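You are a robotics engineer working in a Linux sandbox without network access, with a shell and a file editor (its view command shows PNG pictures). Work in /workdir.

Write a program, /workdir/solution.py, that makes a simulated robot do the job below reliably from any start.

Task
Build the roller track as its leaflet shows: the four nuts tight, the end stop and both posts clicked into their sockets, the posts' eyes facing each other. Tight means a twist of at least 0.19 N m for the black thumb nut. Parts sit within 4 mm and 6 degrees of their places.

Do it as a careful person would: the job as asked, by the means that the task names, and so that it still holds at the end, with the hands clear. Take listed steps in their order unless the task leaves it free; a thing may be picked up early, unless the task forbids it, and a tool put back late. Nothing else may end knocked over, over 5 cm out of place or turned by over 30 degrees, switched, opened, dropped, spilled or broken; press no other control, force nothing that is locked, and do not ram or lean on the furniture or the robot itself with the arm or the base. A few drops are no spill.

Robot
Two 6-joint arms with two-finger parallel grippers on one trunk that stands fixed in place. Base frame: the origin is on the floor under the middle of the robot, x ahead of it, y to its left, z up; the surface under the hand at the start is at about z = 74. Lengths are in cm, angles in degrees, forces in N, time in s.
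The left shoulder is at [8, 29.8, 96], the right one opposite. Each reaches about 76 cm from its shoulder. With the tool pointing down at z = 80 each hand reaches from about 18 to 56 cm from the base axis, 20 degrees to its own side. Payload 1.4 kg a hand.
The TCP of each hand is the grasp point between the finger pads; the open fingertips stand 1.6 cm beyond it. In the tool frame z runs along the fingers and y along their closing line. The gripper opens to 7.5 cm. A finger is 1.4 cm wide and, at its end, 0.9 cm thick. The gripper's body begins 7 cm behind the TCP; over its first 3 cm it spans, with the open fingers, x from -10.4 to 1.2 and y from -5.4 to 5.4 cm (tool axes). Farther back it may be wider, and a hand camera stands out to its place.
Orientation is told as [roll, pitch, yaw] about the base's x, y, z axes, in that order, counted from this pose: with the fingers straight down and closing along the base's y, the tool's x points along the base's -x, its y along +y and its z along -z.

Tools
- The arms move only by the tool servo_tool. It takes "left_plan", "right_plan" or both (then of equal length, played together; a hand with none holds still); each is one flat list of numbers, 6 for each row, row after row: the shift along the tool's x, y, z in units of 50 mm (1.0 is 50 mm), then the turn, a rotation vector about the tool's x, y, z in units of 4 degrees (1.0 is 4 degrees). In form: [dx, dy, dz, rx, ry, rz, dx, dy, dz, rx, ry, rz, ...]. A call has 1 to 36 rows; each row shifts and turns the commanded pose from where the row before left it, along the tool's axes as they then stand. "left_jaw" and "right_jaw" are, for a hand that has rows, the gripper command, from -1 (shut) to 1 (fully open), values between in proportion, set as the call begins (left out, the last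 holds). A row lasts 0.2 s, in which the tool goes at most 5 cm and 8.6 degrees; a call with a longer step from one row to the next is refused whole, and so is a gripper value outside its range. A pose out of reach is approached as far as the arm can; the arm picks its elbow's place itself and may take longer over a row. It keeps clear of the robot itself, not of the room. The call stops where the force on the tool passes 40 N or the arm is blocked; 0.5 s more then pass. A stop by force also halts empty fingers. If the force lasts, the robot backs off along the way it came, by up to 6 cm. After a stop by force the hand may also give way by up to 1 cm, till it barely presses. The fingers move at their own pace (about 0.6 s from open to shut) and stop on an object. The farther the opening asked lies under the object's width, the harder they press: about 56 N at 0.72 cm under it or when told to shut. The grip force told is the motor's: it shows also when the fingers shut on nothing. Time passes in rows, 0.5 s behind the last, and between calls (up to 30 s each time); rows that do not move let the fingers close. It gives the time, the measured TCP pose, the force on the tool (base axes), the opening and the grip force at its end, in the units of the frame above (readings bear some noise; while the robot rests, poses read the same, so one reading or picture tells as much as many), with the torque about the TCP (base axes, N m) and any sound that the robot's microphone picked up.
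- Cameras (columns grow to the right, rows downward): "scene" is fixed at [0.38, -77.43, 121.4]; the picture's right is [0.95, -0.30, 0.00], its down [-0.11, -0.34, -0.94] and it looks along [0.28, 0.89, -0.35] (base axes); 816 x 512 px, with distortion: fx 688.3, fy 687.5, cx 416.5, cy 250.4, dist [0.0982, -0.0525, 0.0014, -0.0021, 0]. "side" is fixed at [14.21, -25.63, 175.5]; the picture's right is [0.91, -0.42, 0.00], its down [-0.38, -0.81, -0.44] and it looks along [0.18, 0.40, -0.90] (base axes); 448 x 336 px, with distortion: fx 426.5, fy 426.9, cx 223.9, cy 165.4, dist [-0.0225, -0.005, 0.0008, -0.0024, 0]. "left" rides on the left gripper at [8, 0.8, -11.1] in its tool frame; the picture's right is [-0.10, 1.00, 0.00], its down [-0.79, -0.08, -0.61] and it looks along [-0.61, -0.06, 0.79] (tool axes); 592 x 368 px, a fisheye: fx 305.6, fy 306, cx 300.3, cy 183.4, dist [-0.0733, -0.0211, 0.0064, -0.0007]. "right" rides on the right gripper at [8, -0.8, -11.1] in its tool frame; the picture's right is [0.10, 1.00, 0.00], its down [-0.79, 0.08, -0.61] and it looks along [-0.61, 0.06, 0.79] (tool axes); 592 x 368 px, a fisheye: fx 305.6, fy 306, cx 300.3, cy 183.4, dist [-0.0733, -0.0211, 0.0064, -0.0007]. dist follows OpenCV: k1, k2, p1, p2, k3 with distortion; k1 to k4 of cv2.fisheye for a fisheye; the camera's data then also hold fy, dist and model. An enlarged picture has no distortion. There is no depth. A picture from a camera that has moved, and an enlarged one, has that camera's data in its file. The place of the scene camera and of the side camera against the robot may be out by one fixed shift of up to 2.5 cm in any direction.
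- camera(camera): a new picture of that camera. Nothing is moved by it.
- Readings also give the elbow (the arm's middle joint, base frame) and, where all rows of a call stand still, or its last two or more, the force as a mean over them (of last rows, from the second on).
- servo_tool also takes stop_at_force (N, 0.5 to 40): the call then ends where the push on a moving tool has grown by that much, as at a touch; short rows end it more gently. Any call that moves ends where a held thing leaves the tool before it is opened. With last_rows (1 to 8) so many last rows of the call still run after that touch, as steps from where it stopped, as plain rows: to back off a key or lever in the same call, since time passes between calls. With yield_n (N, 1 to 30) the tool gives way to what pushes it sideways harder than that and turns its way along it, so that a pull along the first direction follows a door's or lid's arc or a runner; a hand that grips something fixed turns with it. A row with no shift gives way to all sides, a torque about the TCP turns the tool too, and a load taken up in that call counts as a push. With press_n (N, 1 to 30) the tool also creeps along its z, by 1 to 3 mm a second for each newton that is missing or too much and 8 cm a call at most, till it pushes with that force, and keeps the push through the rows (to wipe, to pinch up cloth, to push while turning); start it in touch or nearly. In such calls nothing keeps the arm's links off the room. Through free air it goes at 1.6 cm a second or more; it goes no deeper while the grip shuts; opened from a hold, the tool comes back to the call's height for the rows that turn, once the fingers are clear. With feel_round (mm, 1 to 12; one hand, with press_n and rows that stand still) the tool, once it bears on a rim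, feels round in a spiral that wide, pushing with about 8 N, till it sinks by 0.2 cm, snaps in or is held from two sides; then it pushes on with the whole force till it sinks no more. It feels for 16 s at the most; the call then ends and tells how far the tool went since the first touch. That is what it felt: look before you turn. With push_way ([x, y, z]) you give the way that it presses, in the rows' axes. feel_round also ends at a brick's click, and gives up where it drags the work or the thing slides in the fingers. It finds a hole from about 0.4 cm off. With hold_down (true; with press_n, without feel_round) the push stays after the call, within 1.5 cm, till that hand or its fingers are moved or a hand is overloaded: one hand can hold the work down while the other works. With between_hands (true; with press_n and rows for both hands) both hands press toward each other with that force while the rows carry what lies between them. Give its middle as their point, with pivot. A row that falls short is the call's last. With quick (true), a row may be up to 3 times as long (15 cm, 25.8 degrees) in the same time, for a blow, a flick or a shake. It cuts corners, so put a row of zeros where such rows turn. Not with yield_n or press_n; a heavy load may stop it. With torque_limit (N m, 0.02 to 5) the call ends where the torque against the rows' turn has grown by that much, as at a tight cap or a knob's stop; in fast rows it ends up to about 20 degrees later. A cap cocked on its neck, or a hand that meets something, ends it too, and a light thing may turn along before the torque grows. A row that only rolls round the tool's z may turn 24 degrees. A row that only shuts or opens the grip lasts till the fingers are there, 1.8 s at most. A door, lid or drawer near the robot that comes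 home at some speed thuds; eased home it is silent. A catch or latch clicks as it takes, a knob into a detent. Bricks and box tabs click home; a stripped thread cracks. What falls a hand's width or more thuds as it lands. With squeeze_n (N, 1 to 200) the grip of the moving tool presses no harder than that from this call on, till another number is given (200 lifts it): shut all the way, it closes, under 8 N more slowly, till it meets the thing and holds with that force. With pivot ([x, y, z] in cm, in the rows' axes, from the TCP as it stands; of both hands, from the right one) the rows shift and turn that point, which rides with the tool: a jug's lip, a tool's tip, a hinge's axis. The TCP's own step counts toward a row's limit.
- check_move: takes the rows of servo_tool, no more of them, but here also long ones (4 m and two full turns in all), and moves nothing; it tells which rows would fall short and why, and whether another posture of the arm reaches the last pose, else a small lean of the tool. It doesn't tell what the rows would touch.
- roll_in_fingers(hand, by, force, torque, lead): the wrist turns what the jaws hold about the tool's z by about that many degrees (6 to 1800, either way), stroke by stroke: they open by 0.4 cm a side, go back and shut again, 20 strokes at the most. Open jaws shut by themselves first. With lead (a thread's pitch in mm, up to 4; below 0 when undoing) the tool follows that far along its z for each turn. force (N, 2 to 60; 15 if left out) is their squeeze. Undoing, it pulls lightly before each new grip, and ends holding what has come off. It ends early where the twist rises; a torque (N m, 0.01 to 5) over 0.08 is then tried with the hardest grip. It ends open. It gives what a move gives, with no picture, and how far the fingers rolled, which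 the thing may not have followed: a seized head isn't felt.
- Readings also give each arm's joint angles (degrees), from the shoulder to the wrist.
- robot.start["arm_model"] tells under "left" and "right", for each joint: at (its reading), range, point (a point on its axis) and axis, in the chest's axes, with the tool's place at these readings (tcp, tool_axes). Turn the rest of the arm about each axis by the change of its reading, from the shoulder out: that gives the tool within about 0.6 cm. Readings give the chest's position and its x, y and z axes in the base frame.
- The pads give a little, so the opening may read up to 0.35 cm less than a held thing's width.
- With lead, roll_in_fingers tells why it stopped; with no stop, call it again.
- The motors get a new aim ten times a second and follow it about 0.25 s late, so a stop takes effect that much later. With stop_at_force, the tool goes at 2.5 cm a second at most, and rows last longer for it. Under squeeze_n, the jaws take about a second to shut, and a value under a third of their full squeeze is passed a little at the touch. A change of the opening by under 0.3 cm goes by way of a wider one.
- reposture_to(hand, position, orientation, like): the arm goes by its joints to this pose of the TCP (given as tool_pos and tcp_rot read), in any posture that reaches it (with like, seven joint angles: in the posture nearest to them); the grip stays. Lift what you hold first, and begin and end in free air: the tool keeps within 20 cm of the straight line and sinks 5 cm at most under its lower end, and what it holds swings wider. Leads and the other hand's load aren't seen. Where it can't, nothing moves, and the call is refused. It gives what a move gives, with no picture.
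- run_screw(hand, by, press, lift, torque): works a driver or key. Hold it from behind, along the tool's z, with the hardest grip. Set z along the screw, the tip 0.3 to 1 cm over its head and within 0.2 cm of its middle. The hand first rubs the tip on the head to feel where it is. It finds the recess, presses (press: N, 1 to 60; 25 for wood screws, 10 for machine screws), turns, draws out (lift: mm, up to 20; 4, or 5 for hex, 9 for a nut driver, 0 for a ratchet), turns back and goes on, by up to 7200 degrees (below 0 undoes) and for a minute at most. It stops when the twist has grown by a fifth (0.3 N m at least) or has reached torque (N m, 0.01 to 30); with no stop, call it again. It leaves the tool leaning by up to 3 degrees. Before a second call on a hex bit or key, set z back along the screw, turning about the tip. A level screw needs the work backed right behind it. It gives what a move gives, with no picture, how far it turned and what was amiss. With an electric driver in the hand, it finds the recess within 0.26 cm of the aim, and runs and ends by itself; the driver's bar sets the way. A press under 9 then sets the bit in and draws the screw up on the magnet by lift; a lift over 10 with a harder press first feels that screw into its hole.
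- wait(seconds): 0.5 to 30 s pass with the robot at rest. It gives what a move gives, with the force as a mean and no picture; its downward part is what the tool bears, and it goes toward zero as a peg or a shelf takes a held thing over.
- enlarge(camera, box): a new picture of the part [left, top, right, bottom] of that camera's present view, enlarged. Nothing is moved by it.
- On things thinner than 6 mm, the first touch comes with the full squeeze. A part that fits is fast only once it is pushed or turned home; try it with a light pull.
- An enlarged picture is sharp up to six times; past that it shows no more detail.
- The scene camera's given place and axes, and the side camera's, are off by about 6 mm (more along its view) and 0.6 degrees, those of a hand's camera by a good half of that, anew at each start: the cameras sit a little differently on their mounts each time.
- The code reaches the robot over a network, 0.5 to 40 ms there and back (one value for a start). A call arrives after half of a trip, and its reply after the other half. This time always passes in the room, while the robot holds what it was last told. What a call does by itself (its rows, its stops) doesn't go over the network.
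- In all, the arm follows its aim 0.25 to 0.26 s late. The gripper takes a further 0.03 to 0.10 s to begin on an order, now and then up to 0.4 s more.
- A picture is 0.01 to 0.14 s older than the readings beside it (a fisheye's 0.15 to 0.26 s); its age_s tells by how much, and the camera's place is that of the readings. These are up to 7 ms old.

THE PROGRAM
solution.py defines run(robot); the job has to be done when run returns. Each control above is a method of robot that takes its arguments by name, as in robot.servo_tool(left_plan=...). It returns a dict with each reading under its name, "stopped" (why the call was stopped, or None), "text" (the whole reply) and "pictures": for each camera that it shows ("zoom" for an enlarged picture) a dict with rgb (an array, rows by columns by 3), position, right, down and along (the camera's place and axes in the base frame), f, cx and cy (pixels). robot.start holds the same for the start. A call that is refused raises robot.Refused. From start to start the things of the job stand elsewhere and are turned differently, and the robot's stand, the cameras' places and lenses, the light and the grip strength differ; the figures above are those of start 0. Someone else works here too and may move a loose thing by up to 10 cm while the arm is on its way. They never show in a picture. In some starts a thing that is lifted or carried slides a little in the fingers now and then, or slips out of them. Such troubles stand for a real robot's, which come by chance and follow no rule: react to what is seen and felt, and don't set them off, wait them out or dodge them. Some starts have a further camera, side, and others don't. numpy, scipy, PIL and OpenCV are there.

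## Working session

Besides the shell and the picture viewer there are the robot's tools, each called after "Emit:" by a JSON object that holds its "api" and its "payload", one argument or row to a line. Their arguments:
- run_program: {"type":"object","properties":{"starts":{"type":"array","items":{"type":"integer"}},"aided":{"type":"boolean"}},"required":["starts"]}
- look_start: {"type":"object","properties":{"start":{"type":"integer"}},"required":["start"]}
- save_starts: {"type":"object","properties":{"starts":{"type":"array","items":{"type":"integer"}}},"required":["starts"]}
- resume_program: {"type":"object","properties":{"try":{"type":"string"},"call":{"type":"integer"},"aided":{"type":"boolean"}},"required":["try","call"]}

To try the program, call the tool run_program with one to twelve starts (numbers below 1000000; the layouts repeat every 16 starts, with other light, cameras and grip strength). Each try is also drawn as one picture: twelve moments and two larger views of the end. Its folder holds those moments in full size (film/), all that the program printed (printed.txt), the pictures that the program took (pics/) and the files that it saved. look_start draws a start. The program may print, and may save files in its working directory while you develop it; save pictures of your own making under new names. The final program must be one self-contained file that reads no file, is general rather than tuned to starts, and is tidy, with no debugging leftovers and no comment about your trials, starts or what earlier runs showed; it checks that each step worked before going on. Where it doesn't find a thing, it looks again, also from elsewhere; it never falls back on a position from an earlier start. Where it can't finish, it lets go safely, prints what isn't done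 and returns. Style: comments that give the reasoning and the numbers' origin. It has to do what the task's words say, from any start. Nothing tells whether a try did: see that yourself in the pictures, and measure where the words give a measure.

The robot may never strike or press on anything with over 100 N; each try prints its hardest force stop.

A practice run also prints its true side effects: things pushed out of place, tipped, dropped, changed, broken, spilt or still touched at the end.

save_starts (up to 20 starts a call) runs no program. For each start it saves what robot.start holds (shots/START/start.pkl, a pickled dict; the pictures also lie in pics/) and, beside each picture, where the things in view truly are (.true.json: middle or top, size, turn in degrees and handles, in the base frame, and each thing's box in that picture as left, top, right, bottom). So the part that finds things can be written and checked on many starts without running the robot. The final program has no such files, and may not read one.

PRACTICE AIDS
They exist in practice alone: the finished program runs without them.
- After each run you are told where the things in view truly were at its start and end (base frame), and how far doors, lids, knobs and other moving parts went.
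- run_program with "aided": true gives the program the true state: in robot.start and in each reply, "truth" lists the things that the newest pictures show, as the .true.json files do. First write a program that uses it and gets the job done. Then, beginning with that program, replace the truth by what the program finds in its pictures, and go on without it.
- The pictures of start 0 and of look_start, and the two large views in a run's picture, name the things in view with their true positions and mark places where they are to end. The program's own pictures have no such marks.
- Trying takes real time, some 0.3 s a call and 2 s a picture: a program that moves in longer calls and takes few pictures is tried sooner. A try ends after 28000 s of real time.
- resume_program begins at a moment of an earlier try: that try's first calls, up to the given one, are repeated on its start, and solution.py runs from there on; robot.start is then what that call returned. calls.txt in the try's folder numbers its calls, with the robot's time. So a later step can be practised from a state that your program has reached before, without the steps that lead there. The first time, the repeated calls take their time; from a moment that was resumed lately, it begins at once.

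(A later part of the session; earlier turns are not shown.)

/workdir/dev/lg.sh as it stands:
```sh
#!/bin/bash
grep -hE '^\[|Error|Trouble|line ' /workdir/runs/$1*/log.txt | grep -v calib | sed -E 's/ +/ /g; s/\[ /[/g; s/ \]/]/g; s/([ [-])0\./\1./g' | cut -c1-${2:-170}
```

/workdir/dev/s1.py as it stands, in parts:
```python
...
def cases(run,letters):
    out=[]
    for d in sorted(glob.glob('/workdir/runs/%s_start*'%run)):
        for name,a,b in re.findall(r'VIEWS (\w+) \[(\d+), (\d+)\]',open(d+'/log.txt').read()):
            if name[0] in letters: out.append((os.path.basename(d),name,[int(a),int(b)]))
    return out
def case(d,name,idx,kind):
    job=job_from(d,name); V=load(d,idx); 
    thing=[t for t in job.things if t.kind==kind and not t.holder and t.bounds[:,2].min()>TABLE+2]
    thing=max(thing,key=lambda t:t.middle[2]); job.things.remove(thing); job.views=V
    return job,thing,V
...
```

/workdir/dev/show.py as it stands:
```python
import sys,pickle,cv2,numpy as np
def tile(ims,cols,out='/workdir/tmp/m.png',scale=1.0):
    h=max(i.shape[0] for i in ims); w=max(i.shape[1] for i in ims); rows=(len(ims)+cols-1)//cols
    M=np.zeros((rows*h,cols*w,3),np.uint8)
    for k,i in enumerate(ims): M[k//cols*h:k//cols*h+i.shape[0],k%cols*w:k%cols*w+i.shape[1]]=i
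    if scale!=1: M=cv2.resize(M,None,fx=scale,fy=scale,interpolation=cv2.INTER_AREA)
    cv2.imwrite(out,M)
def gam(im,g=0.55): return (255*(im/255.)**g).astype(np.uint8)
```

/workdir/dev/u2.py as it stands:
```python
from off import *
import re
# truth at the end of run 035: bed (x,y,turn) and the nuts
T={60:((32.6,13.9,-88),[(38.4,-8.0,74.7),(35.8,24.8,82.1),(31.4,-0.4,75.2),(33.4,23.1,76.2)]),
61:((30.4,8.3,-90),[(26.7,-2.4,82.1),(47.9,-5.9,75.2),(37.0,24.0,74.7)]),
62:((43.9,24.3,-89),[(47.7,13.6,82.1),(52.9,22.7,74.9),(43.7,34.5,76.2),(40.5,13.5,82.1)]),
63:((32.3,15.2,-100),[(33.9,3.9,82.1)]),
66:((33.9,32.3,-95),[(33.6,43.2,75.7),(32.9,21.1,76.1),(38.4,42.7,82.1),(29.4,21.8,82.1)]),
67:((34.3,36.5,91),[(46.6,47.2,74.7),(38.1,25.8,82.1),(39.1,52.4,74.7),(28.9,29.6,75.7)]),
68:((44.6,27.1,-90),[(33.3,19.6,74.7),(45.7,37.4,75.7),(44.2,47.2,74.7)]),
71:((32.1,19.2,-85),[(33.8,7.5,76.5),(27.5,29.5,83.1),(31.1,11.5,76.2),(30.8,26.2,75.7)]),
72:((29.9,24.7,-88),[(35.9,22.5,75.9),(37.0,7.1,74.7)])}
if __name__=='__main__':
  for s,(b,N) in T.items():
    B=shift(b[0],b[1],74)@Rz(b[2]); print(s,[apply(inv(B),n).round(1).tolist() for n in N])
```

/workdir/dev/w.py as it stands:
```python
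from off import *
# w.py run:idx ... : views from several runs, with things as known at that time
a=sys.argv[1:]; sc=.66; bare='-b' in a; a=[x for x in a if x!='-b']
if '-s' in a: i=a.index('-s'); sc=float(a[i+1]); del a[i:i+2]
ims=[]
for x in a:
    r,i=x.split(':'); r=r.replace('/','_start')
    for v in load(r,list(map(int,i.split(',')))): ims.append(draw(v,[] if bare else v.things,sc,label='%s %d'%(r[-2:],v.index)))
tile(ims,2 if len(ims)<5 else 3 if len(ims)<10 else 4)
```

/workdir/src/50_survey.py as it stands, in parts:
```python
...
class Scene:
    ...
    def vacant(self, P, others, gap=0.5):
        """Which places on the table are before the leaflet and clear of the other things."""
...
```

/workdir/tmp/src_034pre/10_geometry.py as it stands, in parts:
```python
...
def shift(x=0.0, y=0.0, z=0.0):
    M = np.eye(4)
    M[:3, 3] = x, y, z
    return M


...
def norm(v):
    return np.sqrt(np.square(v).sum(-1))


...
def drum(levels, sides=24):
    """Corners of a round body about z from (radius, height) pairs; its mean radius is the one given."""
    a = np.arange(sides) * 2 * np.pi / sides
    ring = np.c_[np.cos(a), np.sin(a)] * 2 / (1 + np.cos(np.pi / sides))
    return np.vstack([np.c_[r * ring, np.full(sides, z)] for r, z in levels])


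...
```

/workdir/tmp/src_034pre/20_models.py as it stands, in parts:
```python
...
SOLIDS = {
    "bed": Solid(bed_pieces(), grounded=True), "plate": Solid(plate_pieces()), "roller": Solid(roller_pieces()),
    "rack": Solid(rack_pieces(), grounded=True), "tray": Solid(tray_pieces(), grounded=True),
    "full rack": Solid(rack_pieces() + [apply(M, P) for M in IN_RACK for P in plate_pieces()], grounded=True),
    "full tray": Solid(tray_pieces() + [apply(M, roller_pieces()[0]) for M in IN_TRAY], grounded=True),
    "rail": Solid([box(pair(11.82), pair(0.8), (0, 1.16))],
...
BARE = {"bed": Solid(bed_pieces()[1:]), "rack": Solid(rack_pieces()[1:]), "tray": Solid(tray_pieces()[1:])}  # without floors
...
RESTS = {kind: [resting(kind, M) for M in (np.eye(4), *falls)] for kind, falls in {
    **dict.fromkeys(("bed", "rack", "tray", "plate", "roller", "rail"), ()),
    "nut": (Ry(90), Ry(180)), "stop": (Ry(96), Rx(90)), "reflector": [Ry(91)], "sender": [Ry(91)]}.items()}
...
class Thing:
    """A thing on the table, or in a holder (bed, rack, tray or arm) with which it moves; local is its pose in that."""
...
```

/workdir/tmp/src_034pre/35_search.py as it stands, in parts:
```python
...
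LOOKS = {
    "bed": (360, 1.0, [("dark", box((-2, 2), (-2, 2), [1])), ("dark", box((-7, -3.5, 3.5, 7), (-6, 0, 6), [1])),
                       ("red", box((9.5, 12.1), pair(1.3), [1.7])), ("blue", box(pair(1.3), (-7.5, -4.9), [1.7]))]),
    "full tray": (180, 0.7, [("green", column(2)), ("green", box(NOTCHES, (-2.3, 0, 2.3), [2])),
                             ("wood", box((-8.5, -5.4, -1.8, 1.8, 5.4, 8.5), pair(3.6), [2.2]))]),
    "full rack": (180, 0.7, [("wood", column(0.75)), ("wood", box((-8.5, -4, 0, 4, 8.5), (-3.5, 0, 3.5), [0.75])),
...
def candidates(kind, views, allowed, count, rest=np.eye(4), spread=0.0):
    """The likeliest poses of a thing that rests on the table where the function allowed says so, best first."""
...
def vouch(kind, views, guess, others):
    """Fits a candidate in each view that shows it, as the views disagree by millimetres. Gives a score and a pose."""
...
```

View /workdir/tmp/m.png

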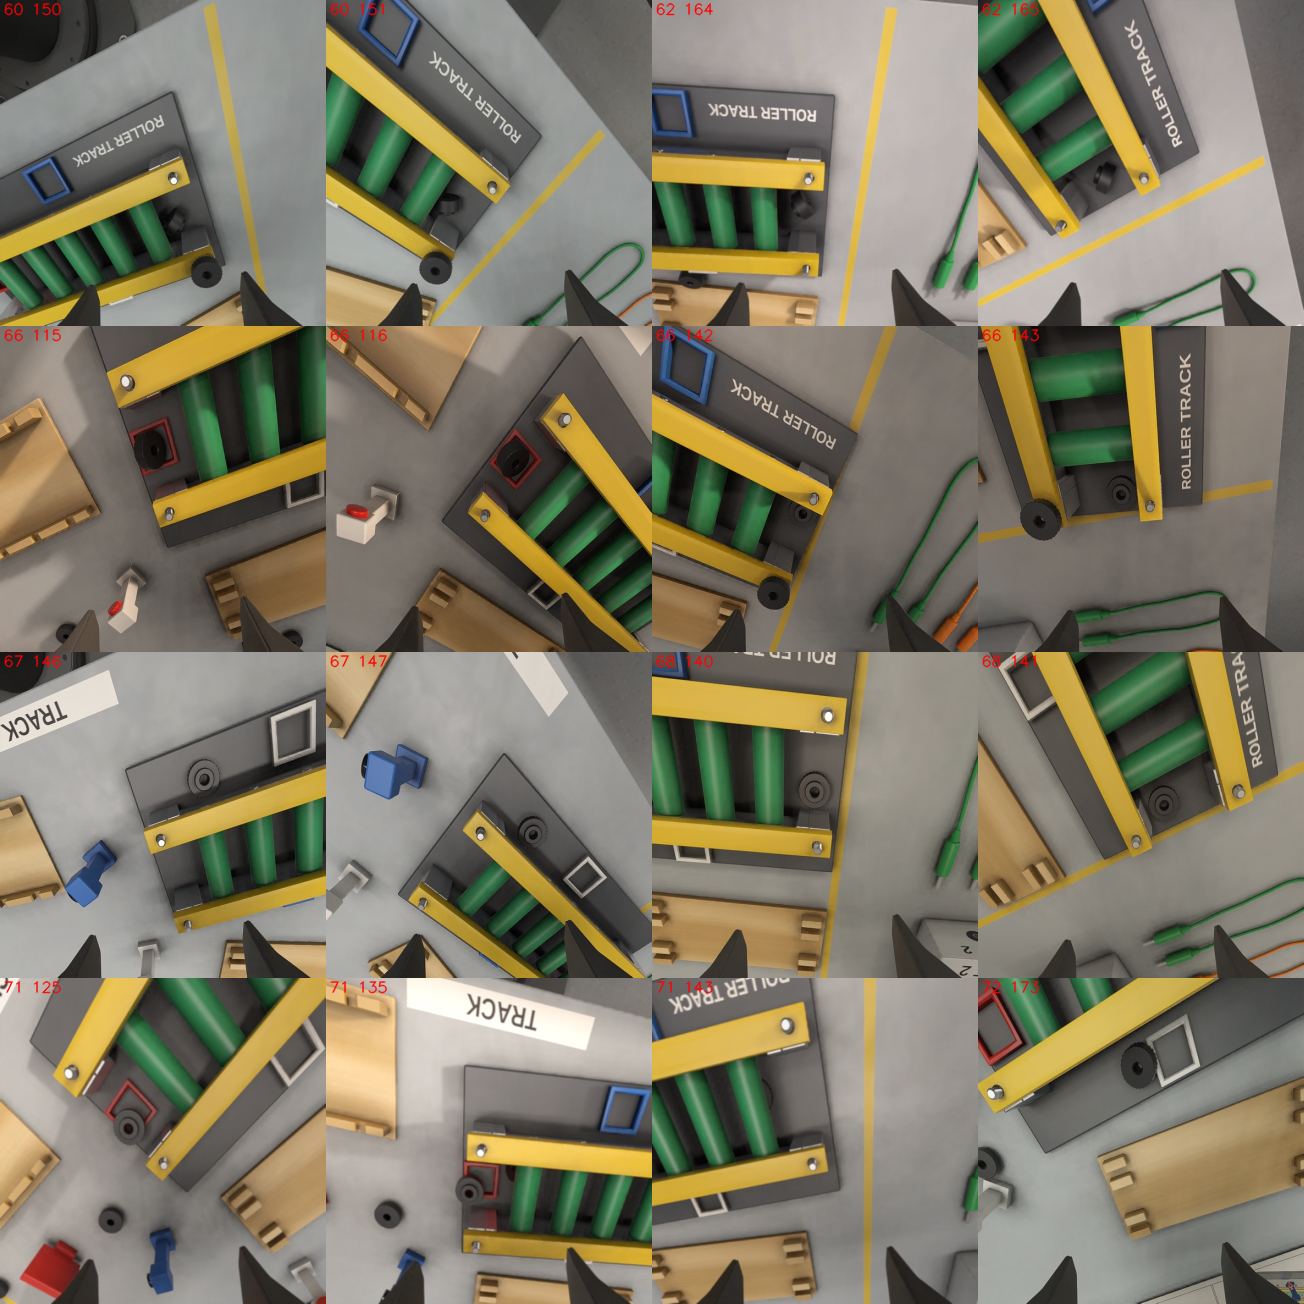

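```bash
cd /workdir/dev; python3 w.py 035/64:3,4,11,12 033/68:3,4 -b -s 0.7; dev/lg.sh 035_start67 2>/dev/null | head -0; cd ..; dev/lg.sh 035_start67 170 | grep "TROUBLE\|SOUGHT\|PLAN plate\|shut" | head; dev/lg.sh 032_start65 170 | grep "TROUBLE\|SOUGHT\|PLAN plate\|shut" | head -8;  dev/lg.sh 032_start62 170 | grep "TROUBLE\|SOUGHT\|PLAN plate\|shut" | head -5
```

```text
[.0 v-1] PLAN plate left .00 [50.37 37.35 77.1] [. . 3.9] tilt 0 lean 0 0 0 0 
[17.7 v1] shut .55 53.20 [-.1 -.15 -.08 .11 -.01 -.09]
[23.2 v2] TROUBLE the plate slipped out of the fingers thud
[30.6 v4] SOUGHT plate [32.16 36.77 77.54] 7.47
[30.6 v4] PLAN plate left .58 [32.16 36.77 77.54] [. . 3.9] tilt 0 lean 7 0 0 0 
[71.7 v6] shut .58 53.00 [-.11 -.71 -.03 1.5 .24 -.16]
[93.8 v16] PLAN plate left .42 [55.38 35.95 77.08] [-1.8 . 3.9] tilt 6 lean 6 6 0 0 
[112.1 v18] shut .57 52.90 [.16 .23 .2 -.48 -.11 .03]
[160.4 v30] shut 1.84 53.00 [.05 .07 .02 -.04 -.11 -.15]
[208.9 v42] shut 1.84 52.70 [.09 .04 .03 -.09 .05 -.]
[134.1 v17] PLAN plate left .51 [57.26 21.09 77.1] [. . 3.9] tilt 0 lean 5 0 -5 0 
[151.2 v19] shut .56 53.90 [.02 -.07 .04 -.1 -.16 .03]
[175.2 v29] PLAN plate left 4.52 [62.29 20.9 77.08] [. . 3.9] tilt 12 lean 16 12 -10 0 
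[189.3 v31] shut .55 54.10 [-.03 -.13 -.13 .16 -.14 -.26]
[198.8 v32] TROUBLE the plate slipped out of the fingers thud
[373.8 v54] SOUGHT plate [40.85 29.37 77.37] .44
[376.3 v55] PLAN plate left .60 [40.85 29.37 77.37] [. . 3.9] tilt 0 lean 0 0 0 0 
[390.6 v57] shut .53 53.90 [.08 .03 .01 .4 .13 -.1]
[141.2 v17] PLAN plate left .51 [56.47 26.91 77.1] [. . 3.9] tilt 0 lean 5 0 -5 0 
[162.4 v19] shut .55 52.00 [.05 -.08 .01 -.04 .01 .]
[187.6 v29] PLAN plate left 2.55 [61.85 26.79 77.1] [. . 3.9] tilt 0 lean 10 0 10 0 
[196.9 v31] shut .54 51.50 [.04 .09 .05 .01 .16 .02]
[201.8 v32] TROUBLE the plate slipped out of the fingers 
```

View /workdir/tmp/m.png

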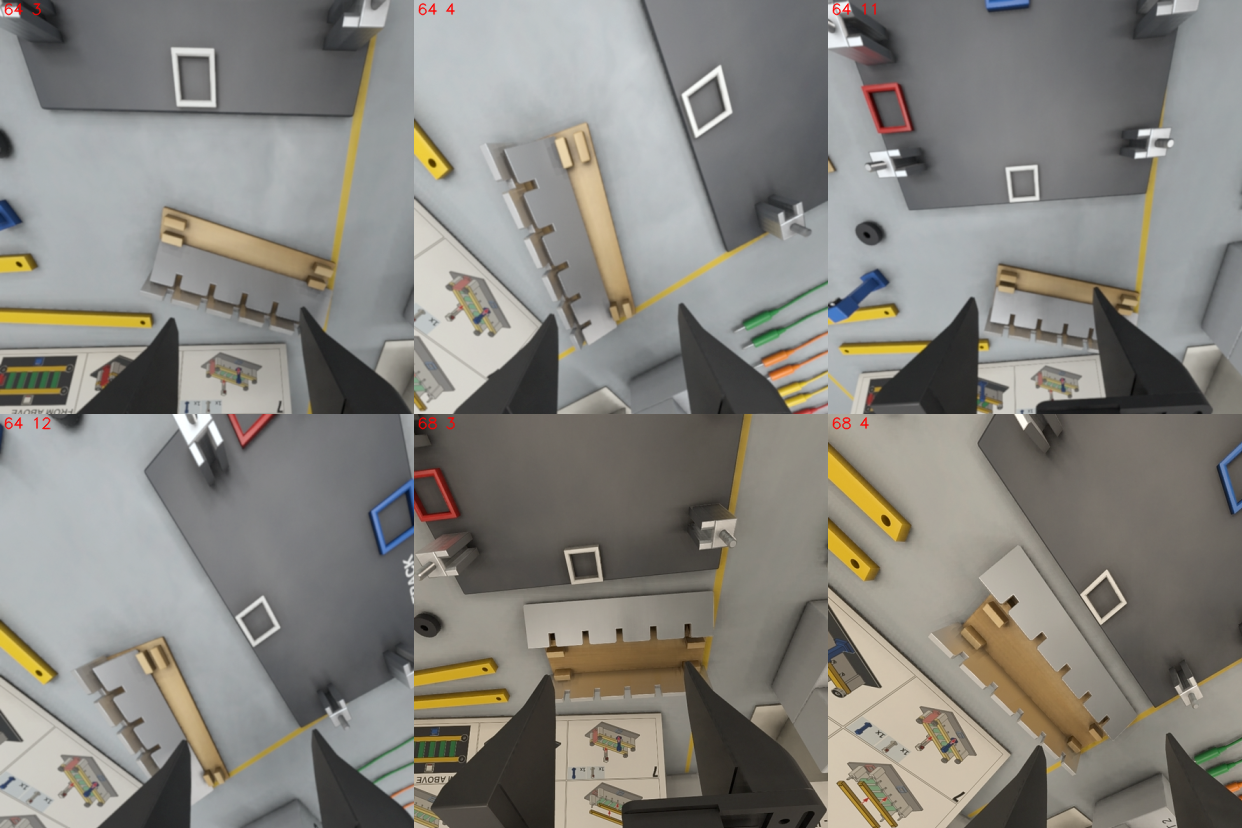

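```bash
cd /workdir/dev; cat > u3.py <<'E'
from off import *
import re
exec(open('s1.py').read().split("SOLIDS['lying")[0].split('import re')[1]); exec(open('u2.py').read().split("if __name")[0].split('import re')[1])
SOLIDS['perched nut']=SOLIDS['nut']
LOOKS['perched nut']=(0,0.4,[("dark",drum([(0.6,0.9)],6)),("busy",drum([(1.1,0.9)],8))])
C=cases('035','n'); ims=[]
for i in map(int,sys.argv[1:]):
    d,name,idx=C[i]; job,thing,V=case(d,name,idx,'nut'); t0=time.time(); N=np.array(T[int(d[-2:])][1])
    H=[t for t in job.things if t.kind in BARE]; G=[]
    for r,rest in enumerate(RESTS['nut']):
        G+=[('t%d'%r,'nut',M) for M in candidates('nut',V,lambda P: job.vacant(P,job.things),6,rest,0.15)]
        for lift in (0.9,1.7,5.2):
            G+=[('p%d/%.1f'%(r,lift),'perched nut',M) for M in candidates('perched nut',V,lambda P: ~job.vacant(P,H),4,shift(z=lift)@rest,0.15)]
    t1=time.time(); R=sorted(((n,*vouch(k,V,M,job.things)) for n,k,M in G),key=lambda x:-x[1])
    print(i,d[-2:],name,'%.0f %.0f'%(t1-t0,time.time()-t1),' '.join('%s:%.2f(%.1f)'%(n,s,norm(N-Thing('nut',M).middle).min()) for n,s,M in R[:9]),flush=True)
E
(python3 u3.py 0 2 4 6 8 10 12 14 16 18 20 22 24 26 28 > ../tmp/a.txt 2>&1 &); python3 u3.py 1 3 5 7 9 11 13 15 17 19 21 23 25 27 > ../tmp/b.txt 2>&1; sleep 8; cat ../tmp/a.txt ../tmp/b.txt | sort -n
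```

```text
0 60 na 11 4 p1/0.9:0.40(6.1) p1/1.7:0.38(6.2) p1/0.9:0.34(10.6) p1/1.7:0.33(6.4) p1/1.7:0.33(10.6) p0/1.7:0.32(4.7) p1/0.9:0.32(6.3) p1/5.2:0.30(7.2) t1:0.29(0.7)
1 60 nb 11 4 t0:0.47(0.5) p1/1.7:0.37(10.5) p1/1.7:0.34(6.0) p1/5.2:0.33(7.6) p1/0.9:0.33(6.3) p1/1.7:0.33(6.4) t2:0.33(0.5) p0/5.2:0.31(13.5) p1/0.9:0.30(10.5)
2 60 nd 9 3 p0/5.2:0.44(2.8) p1/5.2:0.42(9.6) p2/5.2:0.41(3.0) p1/5.2:0.39(10.0) p1/1.7:0.39(8.6) p1/0.9:0.37(9.7) p1/1.7:0.36(9.3) p2/0.9:0.33(1.0) p1/0.9:0.32(8.8)
3 61 na 11 3 t1:0.51(0.5) p1/1.7:0.44(5.3) p1/5.2:0.43(7.4) p1/5.2:0.39(7.4) p1/5.2:0.38(2.3) p1/0.9:0.37(9.1) p1/0.9:0.37(6.1) p1/5.2:0.36(2.8) p1/1.7:0.36(5.5)
4 61 nb 11 4 p1/5.2:0.45(7.3) p1/5.2:0.38(2.3) p1/0.9:0.37(10.1) p1/0.9:0.35(6.1) p1/5.2:0.35(7.0) p0/1.7:0.34(11.9) p1/1.7:0.32(11.1) p0/0.9:0.32(12.7) p1/0.9:0.32(10.8)
5 61 nc 11 4 t0:0.71(0.4) t2:0.46(0.3) p1/1.7:0.30(15.4) p1/5.2:0.28(13.8) t1:0.27(0.7) p2/1.7:0.27(15.5) p0/5.2:0.26(13.8) p0/5.2:0.26(14.7) p1/0.9:0.26(10.8)
6 61 nd 11 5 t0:0.65(0.4) t2:0.43(0.6) p1/0.9:0.38(15.2) p1/0.9:0.36(15.8) p0/5.2:0.35(12.8) p1/1.7:0.35(15.2) p0/1.7:0.34(12.8) p1/0.9:0.32(16.6) p2/5.2:0.31(12.7)
7 62 na 11 4 p1/1.7:0.38(6.5) p1/0.9:0.35(6.3) p1/0.9:0.35(7.0) p1/1.7:0.34(5.4) p1/1.7:0.33(6.2) p1/5.2:0.33(3.9) p1/0.9:0.32(7.1) p0/1.7:0.31(6.6) p0/5.2:0.31(3.7)
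8 62 nb 12 4 p1/0.9:0.31(6.8) p1/1.7:0.31(6.3) p0/5.2:0.29(9.6) p1/1.7:0.29(7.6) t1:0.28(0.9) p2/5.2:0.28(9.6) p0/5.2:0.28(2.8) p0/1.7:0.27(6.6) p1/0.9:0.27(11.6)
9 62 nc 11 4 p1/1.7:0.37(5.5) p0/1.7:0.35(1.6) p0/0.9:0.32(0.8) p1/5.2:0.32(6.1) p1/0.9:0.32(8.5) p2/1.7:0.31(1.6) p0/5.2:0.30(2.4) t0:0.30(0.4) p1/5.2:0.28(9.4)
10 62 nd 10 4 p1/5.2:0.37(6.2) p1/0.9:0.33(9.5) p1/5.2:0.33(9.4) p0/1.7:0.32(2.1) t1:0.32(0.4) p1/1.7:0.32(9.3) p1/1.7:0.31(7.3) p1/5.2:0.31(8.5) p2/1.7:0.30(1.8)
11 63 na 11 4 p1/5.2:0.38(4.6) p1/1.7:0.38(6.8) p1/1.7:0.37(5.6) p1/0.9:0.36(7.3) p1/0.9:0.35(8.4) p1/1.7:0.35(7.8) p1/5.2:0.31(4.6) p1/5.2:0.31(5.3) p0/5.2:0.31(4.3)
12 66 na 12 3 p1/5.2:0.40(2.4) p0/5.2:0.37(3.8) p2/5.2:0.36(3.8) p1/0.9:0.35(2.5) p1/1.7:0.33(2.3) p1/0.9:0.32(1.7) p1/0.9:0.32(2.1) p0/1.7:0.32(0.5) p0/0.9:0.30(0.8)
13 66 nb 11 4 p1/1.7:0.37(11.4) p1/0.9:0.33(11.4) p1/0.9:0.32(2.4) p0/5.2:0.32(9.8) p1/0.9:0.32(11.5) p0/1.7:0.31(12.1) p1/5.2:0.30(8.6) p2/0.9:0.30(3.2) p1/1.7:0.29(11.6)
14 66 nc 12 3 t0:0.33(23.8) t1:0.31(23.9) p0/5.2:0.29(2.4) p0/1.7:0.29(12.1) p2/5.2:0.28(9.7) p2/1.7:0.26(6.0) p0/0.9:0.26(12.7) p2/1.7:0.26(12.2) p1/5.2:0.26(5.6)
15 66 nd 12 4 p2/1.7:0.47(0.7) p0/1.7:0.42(0.7) p1/5.2:0.42(8.2) p2/0.9:0.38(0.4) p1/1.7:0.38(6.0) p1/0.9:0.38(6.1) p1/1.7:0.35(6.5) p0/0.9:0.35(0.3) p0/5.2:0.33(11.2)
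16 67 na 10 4 t0:0.67(0.2) p1/0.9:0.41(8.2) p1/1.7:0.39(8.6) t2:0.37(0.4) p1/5.2:0.36(11.0) p1/5.2:0.34(11.0) p0/1.7:0.34(7.7) p1/0.9:0.34(8.7) p1/1.7:0.34(8.9)
17 67 nb 10 4 t2:0.71(0.2) t0:0.67(0.2) t0:0.64(0.1) t1:0.41(0.6) p1/0.9:0.41(6.3) p1/1.7:0.40(6.1) p1/5.2:0.38(10.2) p1/5.2:0.37(10.6) t2:0.37(0.3)
18 67 nc 10 5 p2/0.9:0.66(0.2) p2/1.7:0.64(0.7) p0/1.7:0.59(0.7) p0/0.9:0.57(0.2) p1/1.7:0.41(6.6) p2/5.2:0.39(4.2) p0/0.9:0.35(6.4) p1/5.2:0.33(6.9) p0/5.2:0.33(6.6)
19 67 nd 11 4 p1/5.2:0.35(9.2) p1/1.7:0.34(11.6) p1/1.7:0.34(8.0) p1/0.9:0.33(12.2) p2/1.7:0.33(7.8) p0/5.2:0.33(4.3) p1/1.7:0.32(5.2) p2/0.9:0.31(12.2) p1/0.9:0.30(6.0)
20 68 na 11 4 t0:0.64(0.4) t2:0.41(0.2) p1/1.7:0.31(14.0) p0/1.7:0.31(8.3) p0/0.9:0.30(8.4) p2/1.7:0.29(8.6) p0/5.2:0.29(8.6) p0/1.7:0.29(10.4) p0/0.9:0.28(8.3)
21 68 nb 10 4 t0:0.68(0.4) p1/5.2:0.41(11.5) t2:0.40(0.4) p1/0.9:0.39(11.6) p1/1.7:0.36(11.2) p0/5.2:0.36(8.9) p1/1.7:0.34(9.7) p1/1.7:0.34(11.2) p0/0.9:0.29(11.6)
22 68 nc 9 3 p2/0.9:0.70(0.3) p2/1.7:0.65(0.7) p0/1.7:0.62(0.8) p0/0.9:0.60(0.3) p0/5.2:0.34(4.2) p1/5.2:0.33(4.9) p2/5.2:0.31(4.2) p1/0.9:0.31(1.1) p1/5.2:0.28(5.1)
23 68 nd 10 3 t2:0.65(0.2) p2/0.9:0.63(0.1) p2/1.7:0.63(0.8) t0:0.62(0.4) p0/0.9:0.53(0.2) p0/1.7:0.53(0.8) p1/0.9:0.38(8.7) p1/1.7:0.35(9.0) p1/1.7:0.35(10.7)
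24 71 na 9 4 p0/1.7:0.65(0.6) p2/1.7:0.60(0.6) p0/0.9:0.55(1.1) p1/1.7:0.44(2.9) p1/1.7:0.38(2.1) p1/0.9:0.38(2.0) p2/5.2:0.37(3.4) p1/0.9:0.37(3.0) p1/0.9:0.35(2.6)
25 71 nb 9 3 p2/1.7:0.61(0.8) p0/1.7:0.54(0.8) p1/0.9:0.50(2.2) p1/1.7:0.46(2.4) p1/1.7:0.43(2.3) p1/0.9:0.36(6.5) p2/0.9:0.36(1.3) p1/1.7:0.33(4.3) p0/0.9:0.32(1.4)
26 71 nc 11 4 p1/0.9:0.33(10.2) p0/1.7:0.30(9.9) p1/5.2:0.30(5.1) p1/5.2:0.28(3.2) p2/1.7:0.27(10.1) p1/0.9:0.27(4.5) p1/0.9:0.26(4.4) p1/1.7:0.25(3.6) p0/0.9:0.25(10.2)
27 72 na 9 3 t0:0.55(0.3) p1/5.2:0.39(9.8) p1/0.9:0.39(8.5) t2:0.37(0.3) p1/5.2:0.37(8.6) t2:0.36(19.5) p1/0.9:0.36(8.2) p0/0.9:0.35(12.0) p2/0.9:0.35(11.9)
```

```bash
cd /workdir; ls; wc -l src/*; cat build.sh; ls dev tmp | head -150
```

```text
__pycache__
build.sh
dev
mont.py
pics
runs
shots
solution.py
src
start0
tmp
   182 src/10_geometry.py
   152 src/20_models.py
   260 src/30_vision.py
   175 src/35_search.py
   267 src/40_arm.py
   301 src/50_survey.py
   500 src/60_plan.py
   410 src/70_hands.py
   119 src/80_job.py
  2366 total
#!/bin/bash
# build.sh [extra dev file...] : development build; build.sh final : the tidy program
cd /workdir
if [ "$1" = final ]; then cat src/*.py > solution.py; else
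 (echo "import os; os.environ['OMP_NUM_THREADS']=os.environ['OPENBLAS_NUM_THREADS']='1'"; cat src/*.py dev/hooks.py "$@") > solution.py; fi
python3 -m py_compile solution.py
dev:
__pycache__
ba.py
base.py
ck.sh
d1.py
d10.py
d11.py
d12.py
d13.py
d14.py
d15.py
d16.py
d17.py
d18.py
d19.py
d2.py
d20.py
d21.py
d22.py
d23.py
d24.py
d25.py
d26.py
d27.py
d28.py
d29.py
d3.py
d30.py
d31.py
d32.py
d4.py
d5.py
d6.py
d7.py
d8.py
d9.py
drop.py
dv.py
e10.py
e11.py
e12.py
e13.py
e14.py
e15.py
e16.py
e17.py
e18.py
e19.py
e2.py
e20.py
e21.py
e22.py
e3.py
e4.py
e5.py
e6.py
e7.py
e8.py
e9.py
e_survey.py
ends.py
f1.py
f2.py
f3.py
g1.py
g2.py
g3.py
hooks.py
k1.py
k2.py
k3.py
kin0.py
lg.sh
models0.py
n1.py
n2.py
n3.py
n4.py
off.py
p1.py
p2.py
p3.py
pall.sh
plot.py
prof.py
prof2.py
q1.py
q2.py
q3.py
q4.py
q5.py
s1.py
s2.py
s3.py
show.py
t.py
t1.py
t2.py
t3.py
t4.py
t5.py
t6.py
top.py
tri.py
u1.py
u2.py
u3.py
v.py
vis.py
w.py

tmp:
a.txt
b.txt
ck
e1.py
e2.py
ed.py
fing.pkl
m.png
m1.png
m2.png
o.txt
pp_0.pkl
pp_1.pkl
pp_10.pkl
pp_11.pkl
pp_12.pkl
pp_13.pkl
pp_14.pkl
pp_15.pkl
pp_16.pkl
pp_2.pkl
pp_3.pkl
pp_4.pkl
pp_5.pkl
pp_6.pkl
pp_7.pkl
pp_8.pkl
pp_9.pkl
rec2.pkl
rec3.pkl
s_00.png
s_01.png
s_02.png
s_03.png
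s_04.png
s_05.png
s_06.png
```

```bash
cd /workdir; cat src/00* src/10* src/20* 2>/dev/null
```

```text
"""Builds the roller track: side plates, rollers, rails, nuts, end stop and posts, in the leaflet's order.

The arms read some degrees off, and the fits are a millimetre wide. So the hand cameras do the measuring: wire models
of the parts are fitted to the edges in their pictures. That first calibrates each arm, then finds each part just
before it is gripped, and last shows the held part and its seat in one picture, whatever the arm's error is.

Lengths are in cm, angles in degrees, poses are 4 x 4 matrices in the base frame unless they are named otherwise.
"""
import functools
import itertools

import cv2
import numpy as np
from scipy.optimize import least_squares
from scipy.spatial import ConvexHull
from scipy.spatial.transform import Rotation

TABLE = 74.0  # the surface's height, from the task


class Trouble(Exception):
    """A step did not work out; the text says what was seen or felt."""


class Missing(Trouble):
    """A thing does not show from anywhere, so trying again is of no use."""


class Astray(Trouble):
    """A thing is not where it was thought to be."""

    def __init__(self, thing, what):
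        super().__init__("the %s %s" % (thing.kind, what))
        self.thing = thing


# ---------------------------------------------------------------------------------------------------------- geometry

def shift(x=0.0, y=0.0, z=0.0):
    M = np.eye(4)
    M[:3, 3] = x, y, z
    return M


def turn(axis, degrees):
    M = np.eye(4)
    i, j = (axis + 1) % 3, (axis + 2) % 3
    M[i, i] = M[j, j] = np.cos(np.radians(degrees))
    M[j, i] = np.sin(np.radians(degrees))
    M[i, j] = -M[j, i]
    return M


def Rx(degrees):
    return turn(0, degrees)


def Ry(degrees):
    return turn(1, degrees)


def Rz(degrees):
    return turn(2, degrees)


def step(x):
    """The pose that shifts by x[:3] and turns by the rotation vector x[3:]."""
    M = shift(*x[:3])
    M[:3, :3] = cv2.Rodrigues(np.radians(np.asarray(x[3:], float)))[0]
    return M


def twist(M):
    """The inverse of step."""
    return np.r_[M[:3, 3], Rotation.from_matrix(M[:3, :3]).as_rotvec(degrees=True)]


def inv(M):
    N = np.eye(4)
    N[:3, :3], N[:3, 3] = M[:3, :3].T, -M[:3, 3] @ M[:3, :3]
    return N


def apply(M, P):
    return np.asarray(P, float) @ M[:3, :3].T + M[:3, 3]


def norm(v):
    return np.sqrt(np.square(v).sum(-1))


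def unit(v):
    return v / (norm(v)[..., None] + 1e-12)


def cross(a, b):
    return a[..., [1, 2, 0]] * b[..., [2, 0, 1]] - a[..., [2, 0, 1]] * b[..., [1, 2, 0]]


def heading(M):
    return np.degrees(np.arctan2(M[1, 0], M[0, 0]))


def tilt(M):
    return np.degrees(np.arccos(min(abs(M[2, 2]), 1.0)))


def level(M):
    """The upright frame at the place of M."""
    return shift(*M[:3, 3]) @ Rz(heading(M))


def first(items):
    return items[0]


def ramp(x, zero, one):
    return np.clip((x - zero) / (one - zero), 0, 1)


def box(x, y, z):
    return np.array(list(itertools.product(x, y, z)), float)


def drum(levels, sides=24):
    """Corners of a round body about z from (radius, height) pairs; its mean radius is the one given."""
    a = np.arange(sides) * 2 * np.pi / sides
    ring = np.c_[np.cos(a), np.sin(a)] * 2 / (1 + np.cos(np.pi / sides))
    return np.vstack([np.c_[r * ring, np.full(sides, z)] for r, z in levels])


class Solid:
    """A union of convex pieces, with the edges that a picture can show of it.

    Each edge is (start, end, normal of one face, normal of the other). holes are rims in a level face. With
    grounded, edges on z = 0 are left out, because the contact shadow smears them.
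    """

    def __init__(self, pieces, holes=(), grounded=False):
        planes, edges = [], []
        for V in pieces:
            hull = ConvexHull(V)
            faces = hull.equations
            planes.append(faces[np.unique(np.round(faces, 4), axis=0, return_index=True)[1]])
            edges += [[*V[np.delete(corners, k)], faces[i, :3], faces[j, :3]]
                      for i, corners in enumerate(hull.simplices) for k, j in enumerate(hull.neighbors[i])
                      if j > i and faces[i, :3] @ faces[j, :3] < 0.9999]
        self.planes, self.first = np.vstack(planes), np.cumsum([0] + [len(p) for p in planes[:-1]])
        self.corners = np.vstack(pieces)
        self.bounds = box(*zip(self.corners.min(0), self.corners.max(0)))
        self.middle = self.bounds.mean(0)
        self.radius = norm(self.corners - self.middle).max()
        points = np.vstack([np.linspace(a, b, 2 + int(norm(b - a) / 0.5)) for a, b, _, _ in edges])
        self.points = points[np.unique(np.round(points / 0.3), axis=0, return_index=True)[1]]
        kept = []
        for a, b, m, n in edges:
            if grounded and max(a[2], b[2]) < 1e-3:
                continue
            # Where another piece covers either face, the edge is only a seam.
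            P = a + np.linspace(0.0125, 0.9875, 40)[:, None] * (b - a)
            bare = np.minimum(self.gap(P + 0.01 * (m - unit(n - m * (m @ n)))),
                              self.gap(P + 0.01 * (n - unit(m - n * (m @ n))))) >= 0
            kept += [[a + (b - a) * i / 40, a + (b - a) * j / 40, m, n]
                     for i, j in np.flatnonzero(np.diff(np.r_[0, bare, 0])).reshape(-1, 2)]
        sharp = [m @ n < 0.85 for _, _, m, n in kept]  # blunter edges are facets of a round face
        kept += [[a, b] + 2 * [(0, 0, 1 if a[2] else -1)] for rim in holes for a, b in zip(rim, np.roll(rim, 1, 0))]
        self.edges = np.array(kept, float)
        self.sharp = np.array(sharp + [True] * (len(kept) - len(sharp)))

    def gap(self, P):
        """How far the points are outside; a little too small off the corners, negative inside."""
        return np.maximum.reduceat(P @ self.planes[:, :3].T + self.planes[:, 3], self.first, axis=1).min(1)

    def hides(self, P, eye, margin=0.0):
        """Which of the lines from the points to the eye pass through the solid."""
        a = (P @ self.planes[:, :3].T + self.planes[:, 3] - margin).astype(np.float32)
        b = (self.planes[:, :3] @ eye + self.planes[:, 3] - margin).astype(np.float32)
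        t = a / (a - b + 1e-9)
        enter, leave = np.where(a > 0, np.where(b > 0, 2, t), 0), np.where((a <= 0) & (b > 0), t, 1)
        return (np.maximum.reduceat(enter, self.first, axis=1) < np.minimum.reduceat(leave, self.first, axis=1)).any(1)


# ------------------------------------------------------------------------------------------------------------ models
# All sizes were measured by fitting these shapes to close pictures of the kit. The bed's frame has x along the track
# toward the red socket, y toward the white socket and z up from the table.

PITCH, GAUGE, STUD_X, SOCKET_Y = 3.6, 3.6, 10.8, 6.2
BED_TOP, SOCKET_TOP, PILLAR_TOP, RAIL_TOP, STUD_TOP = 1.0, 1.78, 5.6, 6.8, 7.8
NOTCHES = PITCH * np.arange(-2, 3)
SIGNS = (1, -1)


def pair(x):
    return -x, x


def bed_pieces():
    floor = BED_TOP - 0.05  # the board's rounded edge shows this much lower than its top
    pieces = [box(pair(12.5), pair(8), (0, floor))]
    pillar = [np.vstack([box((10.03, 11.6), pair(0.89), (floor, 5.42)), box((10.17, 11.6), pair(0.89), [PILLAR_TOP])]),
              drum([(0.29, PILLAR_TOP), (0.29, STUD_TOP - 0.08), (0.21, STUD_TOP)], 16) + (STUD_X, 0, 0)]
    pillar += [np.vstack([box((9.2, 10.03), (s * 0.34, s * 0.89), (floor, 5.42)),
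                          box((9.2, 10.17), (s * 0.51, s * 0.89), [PILLAR_TOP])]) for s in SIGNS]
    pieces += [P * (sx, 1, 1) + (0, sy * GAUGE, 0) for sx in SIGNS for sy in SIGNS for P in pillar]
    wall = np.vstack([box([r], pair(r), [z]) for r, z in
                      ((1.5, floor), (1.5, SOCKET_TOP), (1.23, SOCKET_TOP), (1.13, 1.63), (1.13, floor))])
    pieces += [apply(shift(*at) @ Rz(a), wall) for at in ((0, SOCKET_Y), (0, -SOCKET_Y), (STUD_X, 0))
               for a in (0, 90, 180, 270)]
    return pieces


def teeth(length, notch):
    """The x ranges between five notches of that half width."""
    cuts = [-length] + [x + s * notch for x in NOTCHES for s in (-1, 1)] + [length]
    return list(zip(cuts[::2], cuts[1::2]))


def plate_pieces():
    return [box(pair(9.9), pair(0.3), (0, 3.14))] + [
        np.vstack([box(a, pair(0.3), (3.14, 4.44)), box(b, pair(0.3), [4.6])])
        for a, b in zip(teeth(9.9, 0.34), teeth(9.9, 0.49))]


def rack_pieces():
    return [box(pair(9.5), pair(4.2), (0, 0.75))] + [
        box((7 * sx, 9 * sx), (2.6 * sy + 0.45 * s, 2.6 * sy + 1.2 * s), (0.75, 2.18))
        for sx, sy, s in itertools.product(SIGNS, repeat=3)]


def tray_pieces():
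    return [box(pair(9.4), pair(4.4), (0, 0.45))] + [
        box(x, (3.3 * s, 3.9 * s), (0.45, 2.5)) for x in teeth(9.0, 0.35) for s in SIGNS]


def roller_pieces():
    return [apply(Rx(90), P) for P in [drum([(0.88, -3.1), (1, -2.98), (1, 2.98), (0.88, 3.1)])] +
            [drum([(0.29, 3.1 * s), (0.29, 4.14 * s), (0.24, 4.19 * s)], 16) for s in SIGNS]]


def post_solid():
    """The eye looks along y."""
    return Solid([box(pair(1.1), pair(1.1), (0, 1.17)), box(pair(0.575), pair(0.575), (1.17, 6.25)),
                  box(pair(0.97), pair(0.76), (6.25, 8.36)),
                  apply(shift(z=7.32) @ Rx(-90), drum([(0.67, 0.76), (0.67, 1.16)]))])


def on_leaflet(up, along, out=(0,)):
    """Points on the leaning leaflet. Its frame lies under the last panel, the one with the track from above."""
    return apply(shift(-2.4, 0, 0.6) @ Ry(-60), box(up, along, out))


def leaflet_solid():
    rims = [on_leaflet(up, along)[[0, 1, 3, 2]] for up, along in
            (((0.8, 27), (-6.4, 33.8)), ((0.8, 27), (7.0, 20.4)), ((9.5, 18.3), (-6.4, 33.8)), ((1.2, 8.1), pair(5.3)))]
    return Solid([on_leaflet((0, 31), (-7.3, 34.7), (-0.3, 0))], rims)


IN_RACK = [shift(0, 2.6 * s, 0.8) for s in SIGNS]
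IN_TRAY = [shift(x, 0, 2.0) for x in NOTCHES]
SOLIDS = {
    "bed": Solid(bed_pieces(), grounded=True), "plate": Solid(plate_pieces()), "roller": Solid(roller_pieces()),
    "rack": Solid(rack_pieces(), grounded=True), "tray": Solid(tray_pieces(), grounded=True),
    "full rack": Solid(rack_pieces() + [apply(M, P) for M in IN_RACK for P in plate_pieces()], grounded=True),
    "full tray": Solid(tray_pieces() + [apply(M, roller_pieces()[0]) for M in IN_TRAY], grounded=True),
    "rail": Solid([box(pair(11.82), pair(0.8), (0, 1.16))],
                  [drum([(0.34, 1.16)], 16) + (s * STUD_X, 0, 0) for s in SIGNS]),
    "nut": Solid([drum([(1.2, 0.4), (1.2, 1.4)]), drum([(0.68, 0), (0.68, 0.4)], 16)],
                 [drum([(0.4, 1.4)], 16), drum([(0.34, 0)], 16)]),
    "stop": Solid([box(pair(1.1), pair(1.1), (0, 1.17)), box(pair(0.48), pair(2.2), (1.35, 6.85))]),
    "reflector": post_solid(), "sender": post_solid(), "leaflet": leaflet_solid(),
    "stand": Solid([box((4, 16.4), pair(42), (78, 87))]),  # the front of the slab that bears the arms, in the base frame
    "panel": Solid([box((-17, 10), (0, 30), (0, 14))]),  # the neighbouring kit's patch panel, level with the leaflet
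}
SOLIDS["lying plate"] = SOLIDS["plate"]
BARE = {"bed": Solid(bed_pieces()[1:]), "rack": Solid(rack_pieces()[1:]), "tray": Solid(tray_pieces()[1:])}  # without floors


def resting(kind, M):
    """The pose in which a part that is turned by M touches the table, its middle over the origin."""
    middle = np.array([0, 0, SOLIDS[kind].middle[2]])
    return shift(*-apply(M, middle)[:2], -apply(M, SOLIDS[kind].corners)[:, 2].min()) @ M


# The ways in which things lie still. A nut may fall on its rim or its top; a toppled part's foot props it up a little.
RESTS = {kind: [resting(kind, M) for M in (np.eye(4), *falls)] for kind, falls in {
    **dict.fromkeys(("bed", "rack", "tray", "plate", "roller", "rail"), ()),
    "nut": (Ry(90), Ry(180)), "stop": (Ry(96), Rx(90)), "reflector": [Ry(91)], "sender": [Ry(91)]}.items()}

# The gripper in the tool frame. A finger is a wedge that flares away from the camera; its inner face is at y = 0.
TIP = 1.6
FINGER_OUTLINE = np.array([  # as the hand camera sees it: outer edge, tip, and the far edge of the inner face
    [0.53, 2.4, -5.18], [0.51, 0.77, -1.26], [0.5, 0.36, 1.08], [0.53, 0.25, 1.47], [0.48, 0.04, 1.43],
    [-0.46, -0.01, 1.47], [-1.77, 0.0, 0.16], [-2.98, 0.08, -1.19], [-4.75, 0.2, -3.17]])


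def finger_solids(levels):
    """Both fingers from cross sections (z, x near the camera, far x, thickness)."""
    cuts = [box((near, far), (0, thick), [z]) for z, near, far, thick in levels]
    return [Solid([np.vstack(two) * (1, s, 1) for two in zip(cuts, cuts[1:])]) for s in SIGNS]


SEEN_FINGERS = finger_solids([(1.47, 0.53, -0.5, 0.28), (-1.26, 0.53, -3.1, 0.78), (-7, 0.6, -8.5, 3.2)])
SOLID_FINGERS = finger_solids([(TIP, 0.7, -0.7, 0.9), (-1.2, 0.7, -4.1, 1), (-4, 0.8, -7.3, 2), (-7, 1.2, -10.4, 2.6)])
PALM = Solid([box((-10.4, 1.6), pair(6), (-10, -7)), box((-10, 0), pair(4), (-20, -10))])
CAMERA = Solid([apply(shift(8, 0, -11.1) @ Ry(-37.6), box(pair(1.4), pair(2.2), (-3.2, 0.1)))])
GUARD = Solid([box((-10.6, 1.4), pair(5), (-10, -2.4))])  # what the robot keeps clear of its stand, as check_move tells


def gripper(tool, width, fingers):
    return [(f, tool @ shift(y=s * width / 2)) for f, s in zip(fingers, SIGNS)] + [(PALM, tool)]


class Thing:
    """A thing on the table, or in a holder (bed, rack, tray or arm) with which it moves; local is its pose in that."""

    def __init__(self, kind, local, holder=None, solid=None):
        self.kind, self.local, self.holder, self.solid = kind, local, holder, solid or SOLIDS[kind]

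    def put(self, pose, holder):
        self.local, self.holder = inv(holder.pose) @ pose if holder else pose, holder

    @property
    def pose(self):
        return self.holder.pose @ self.local if self.holder else self.local

    @property
    def middle(self):
        return apply(self.pose, self.solid.middle)

    @property
    def bounds(self):
        return apply(self.pose, self.solid.bounds)
```

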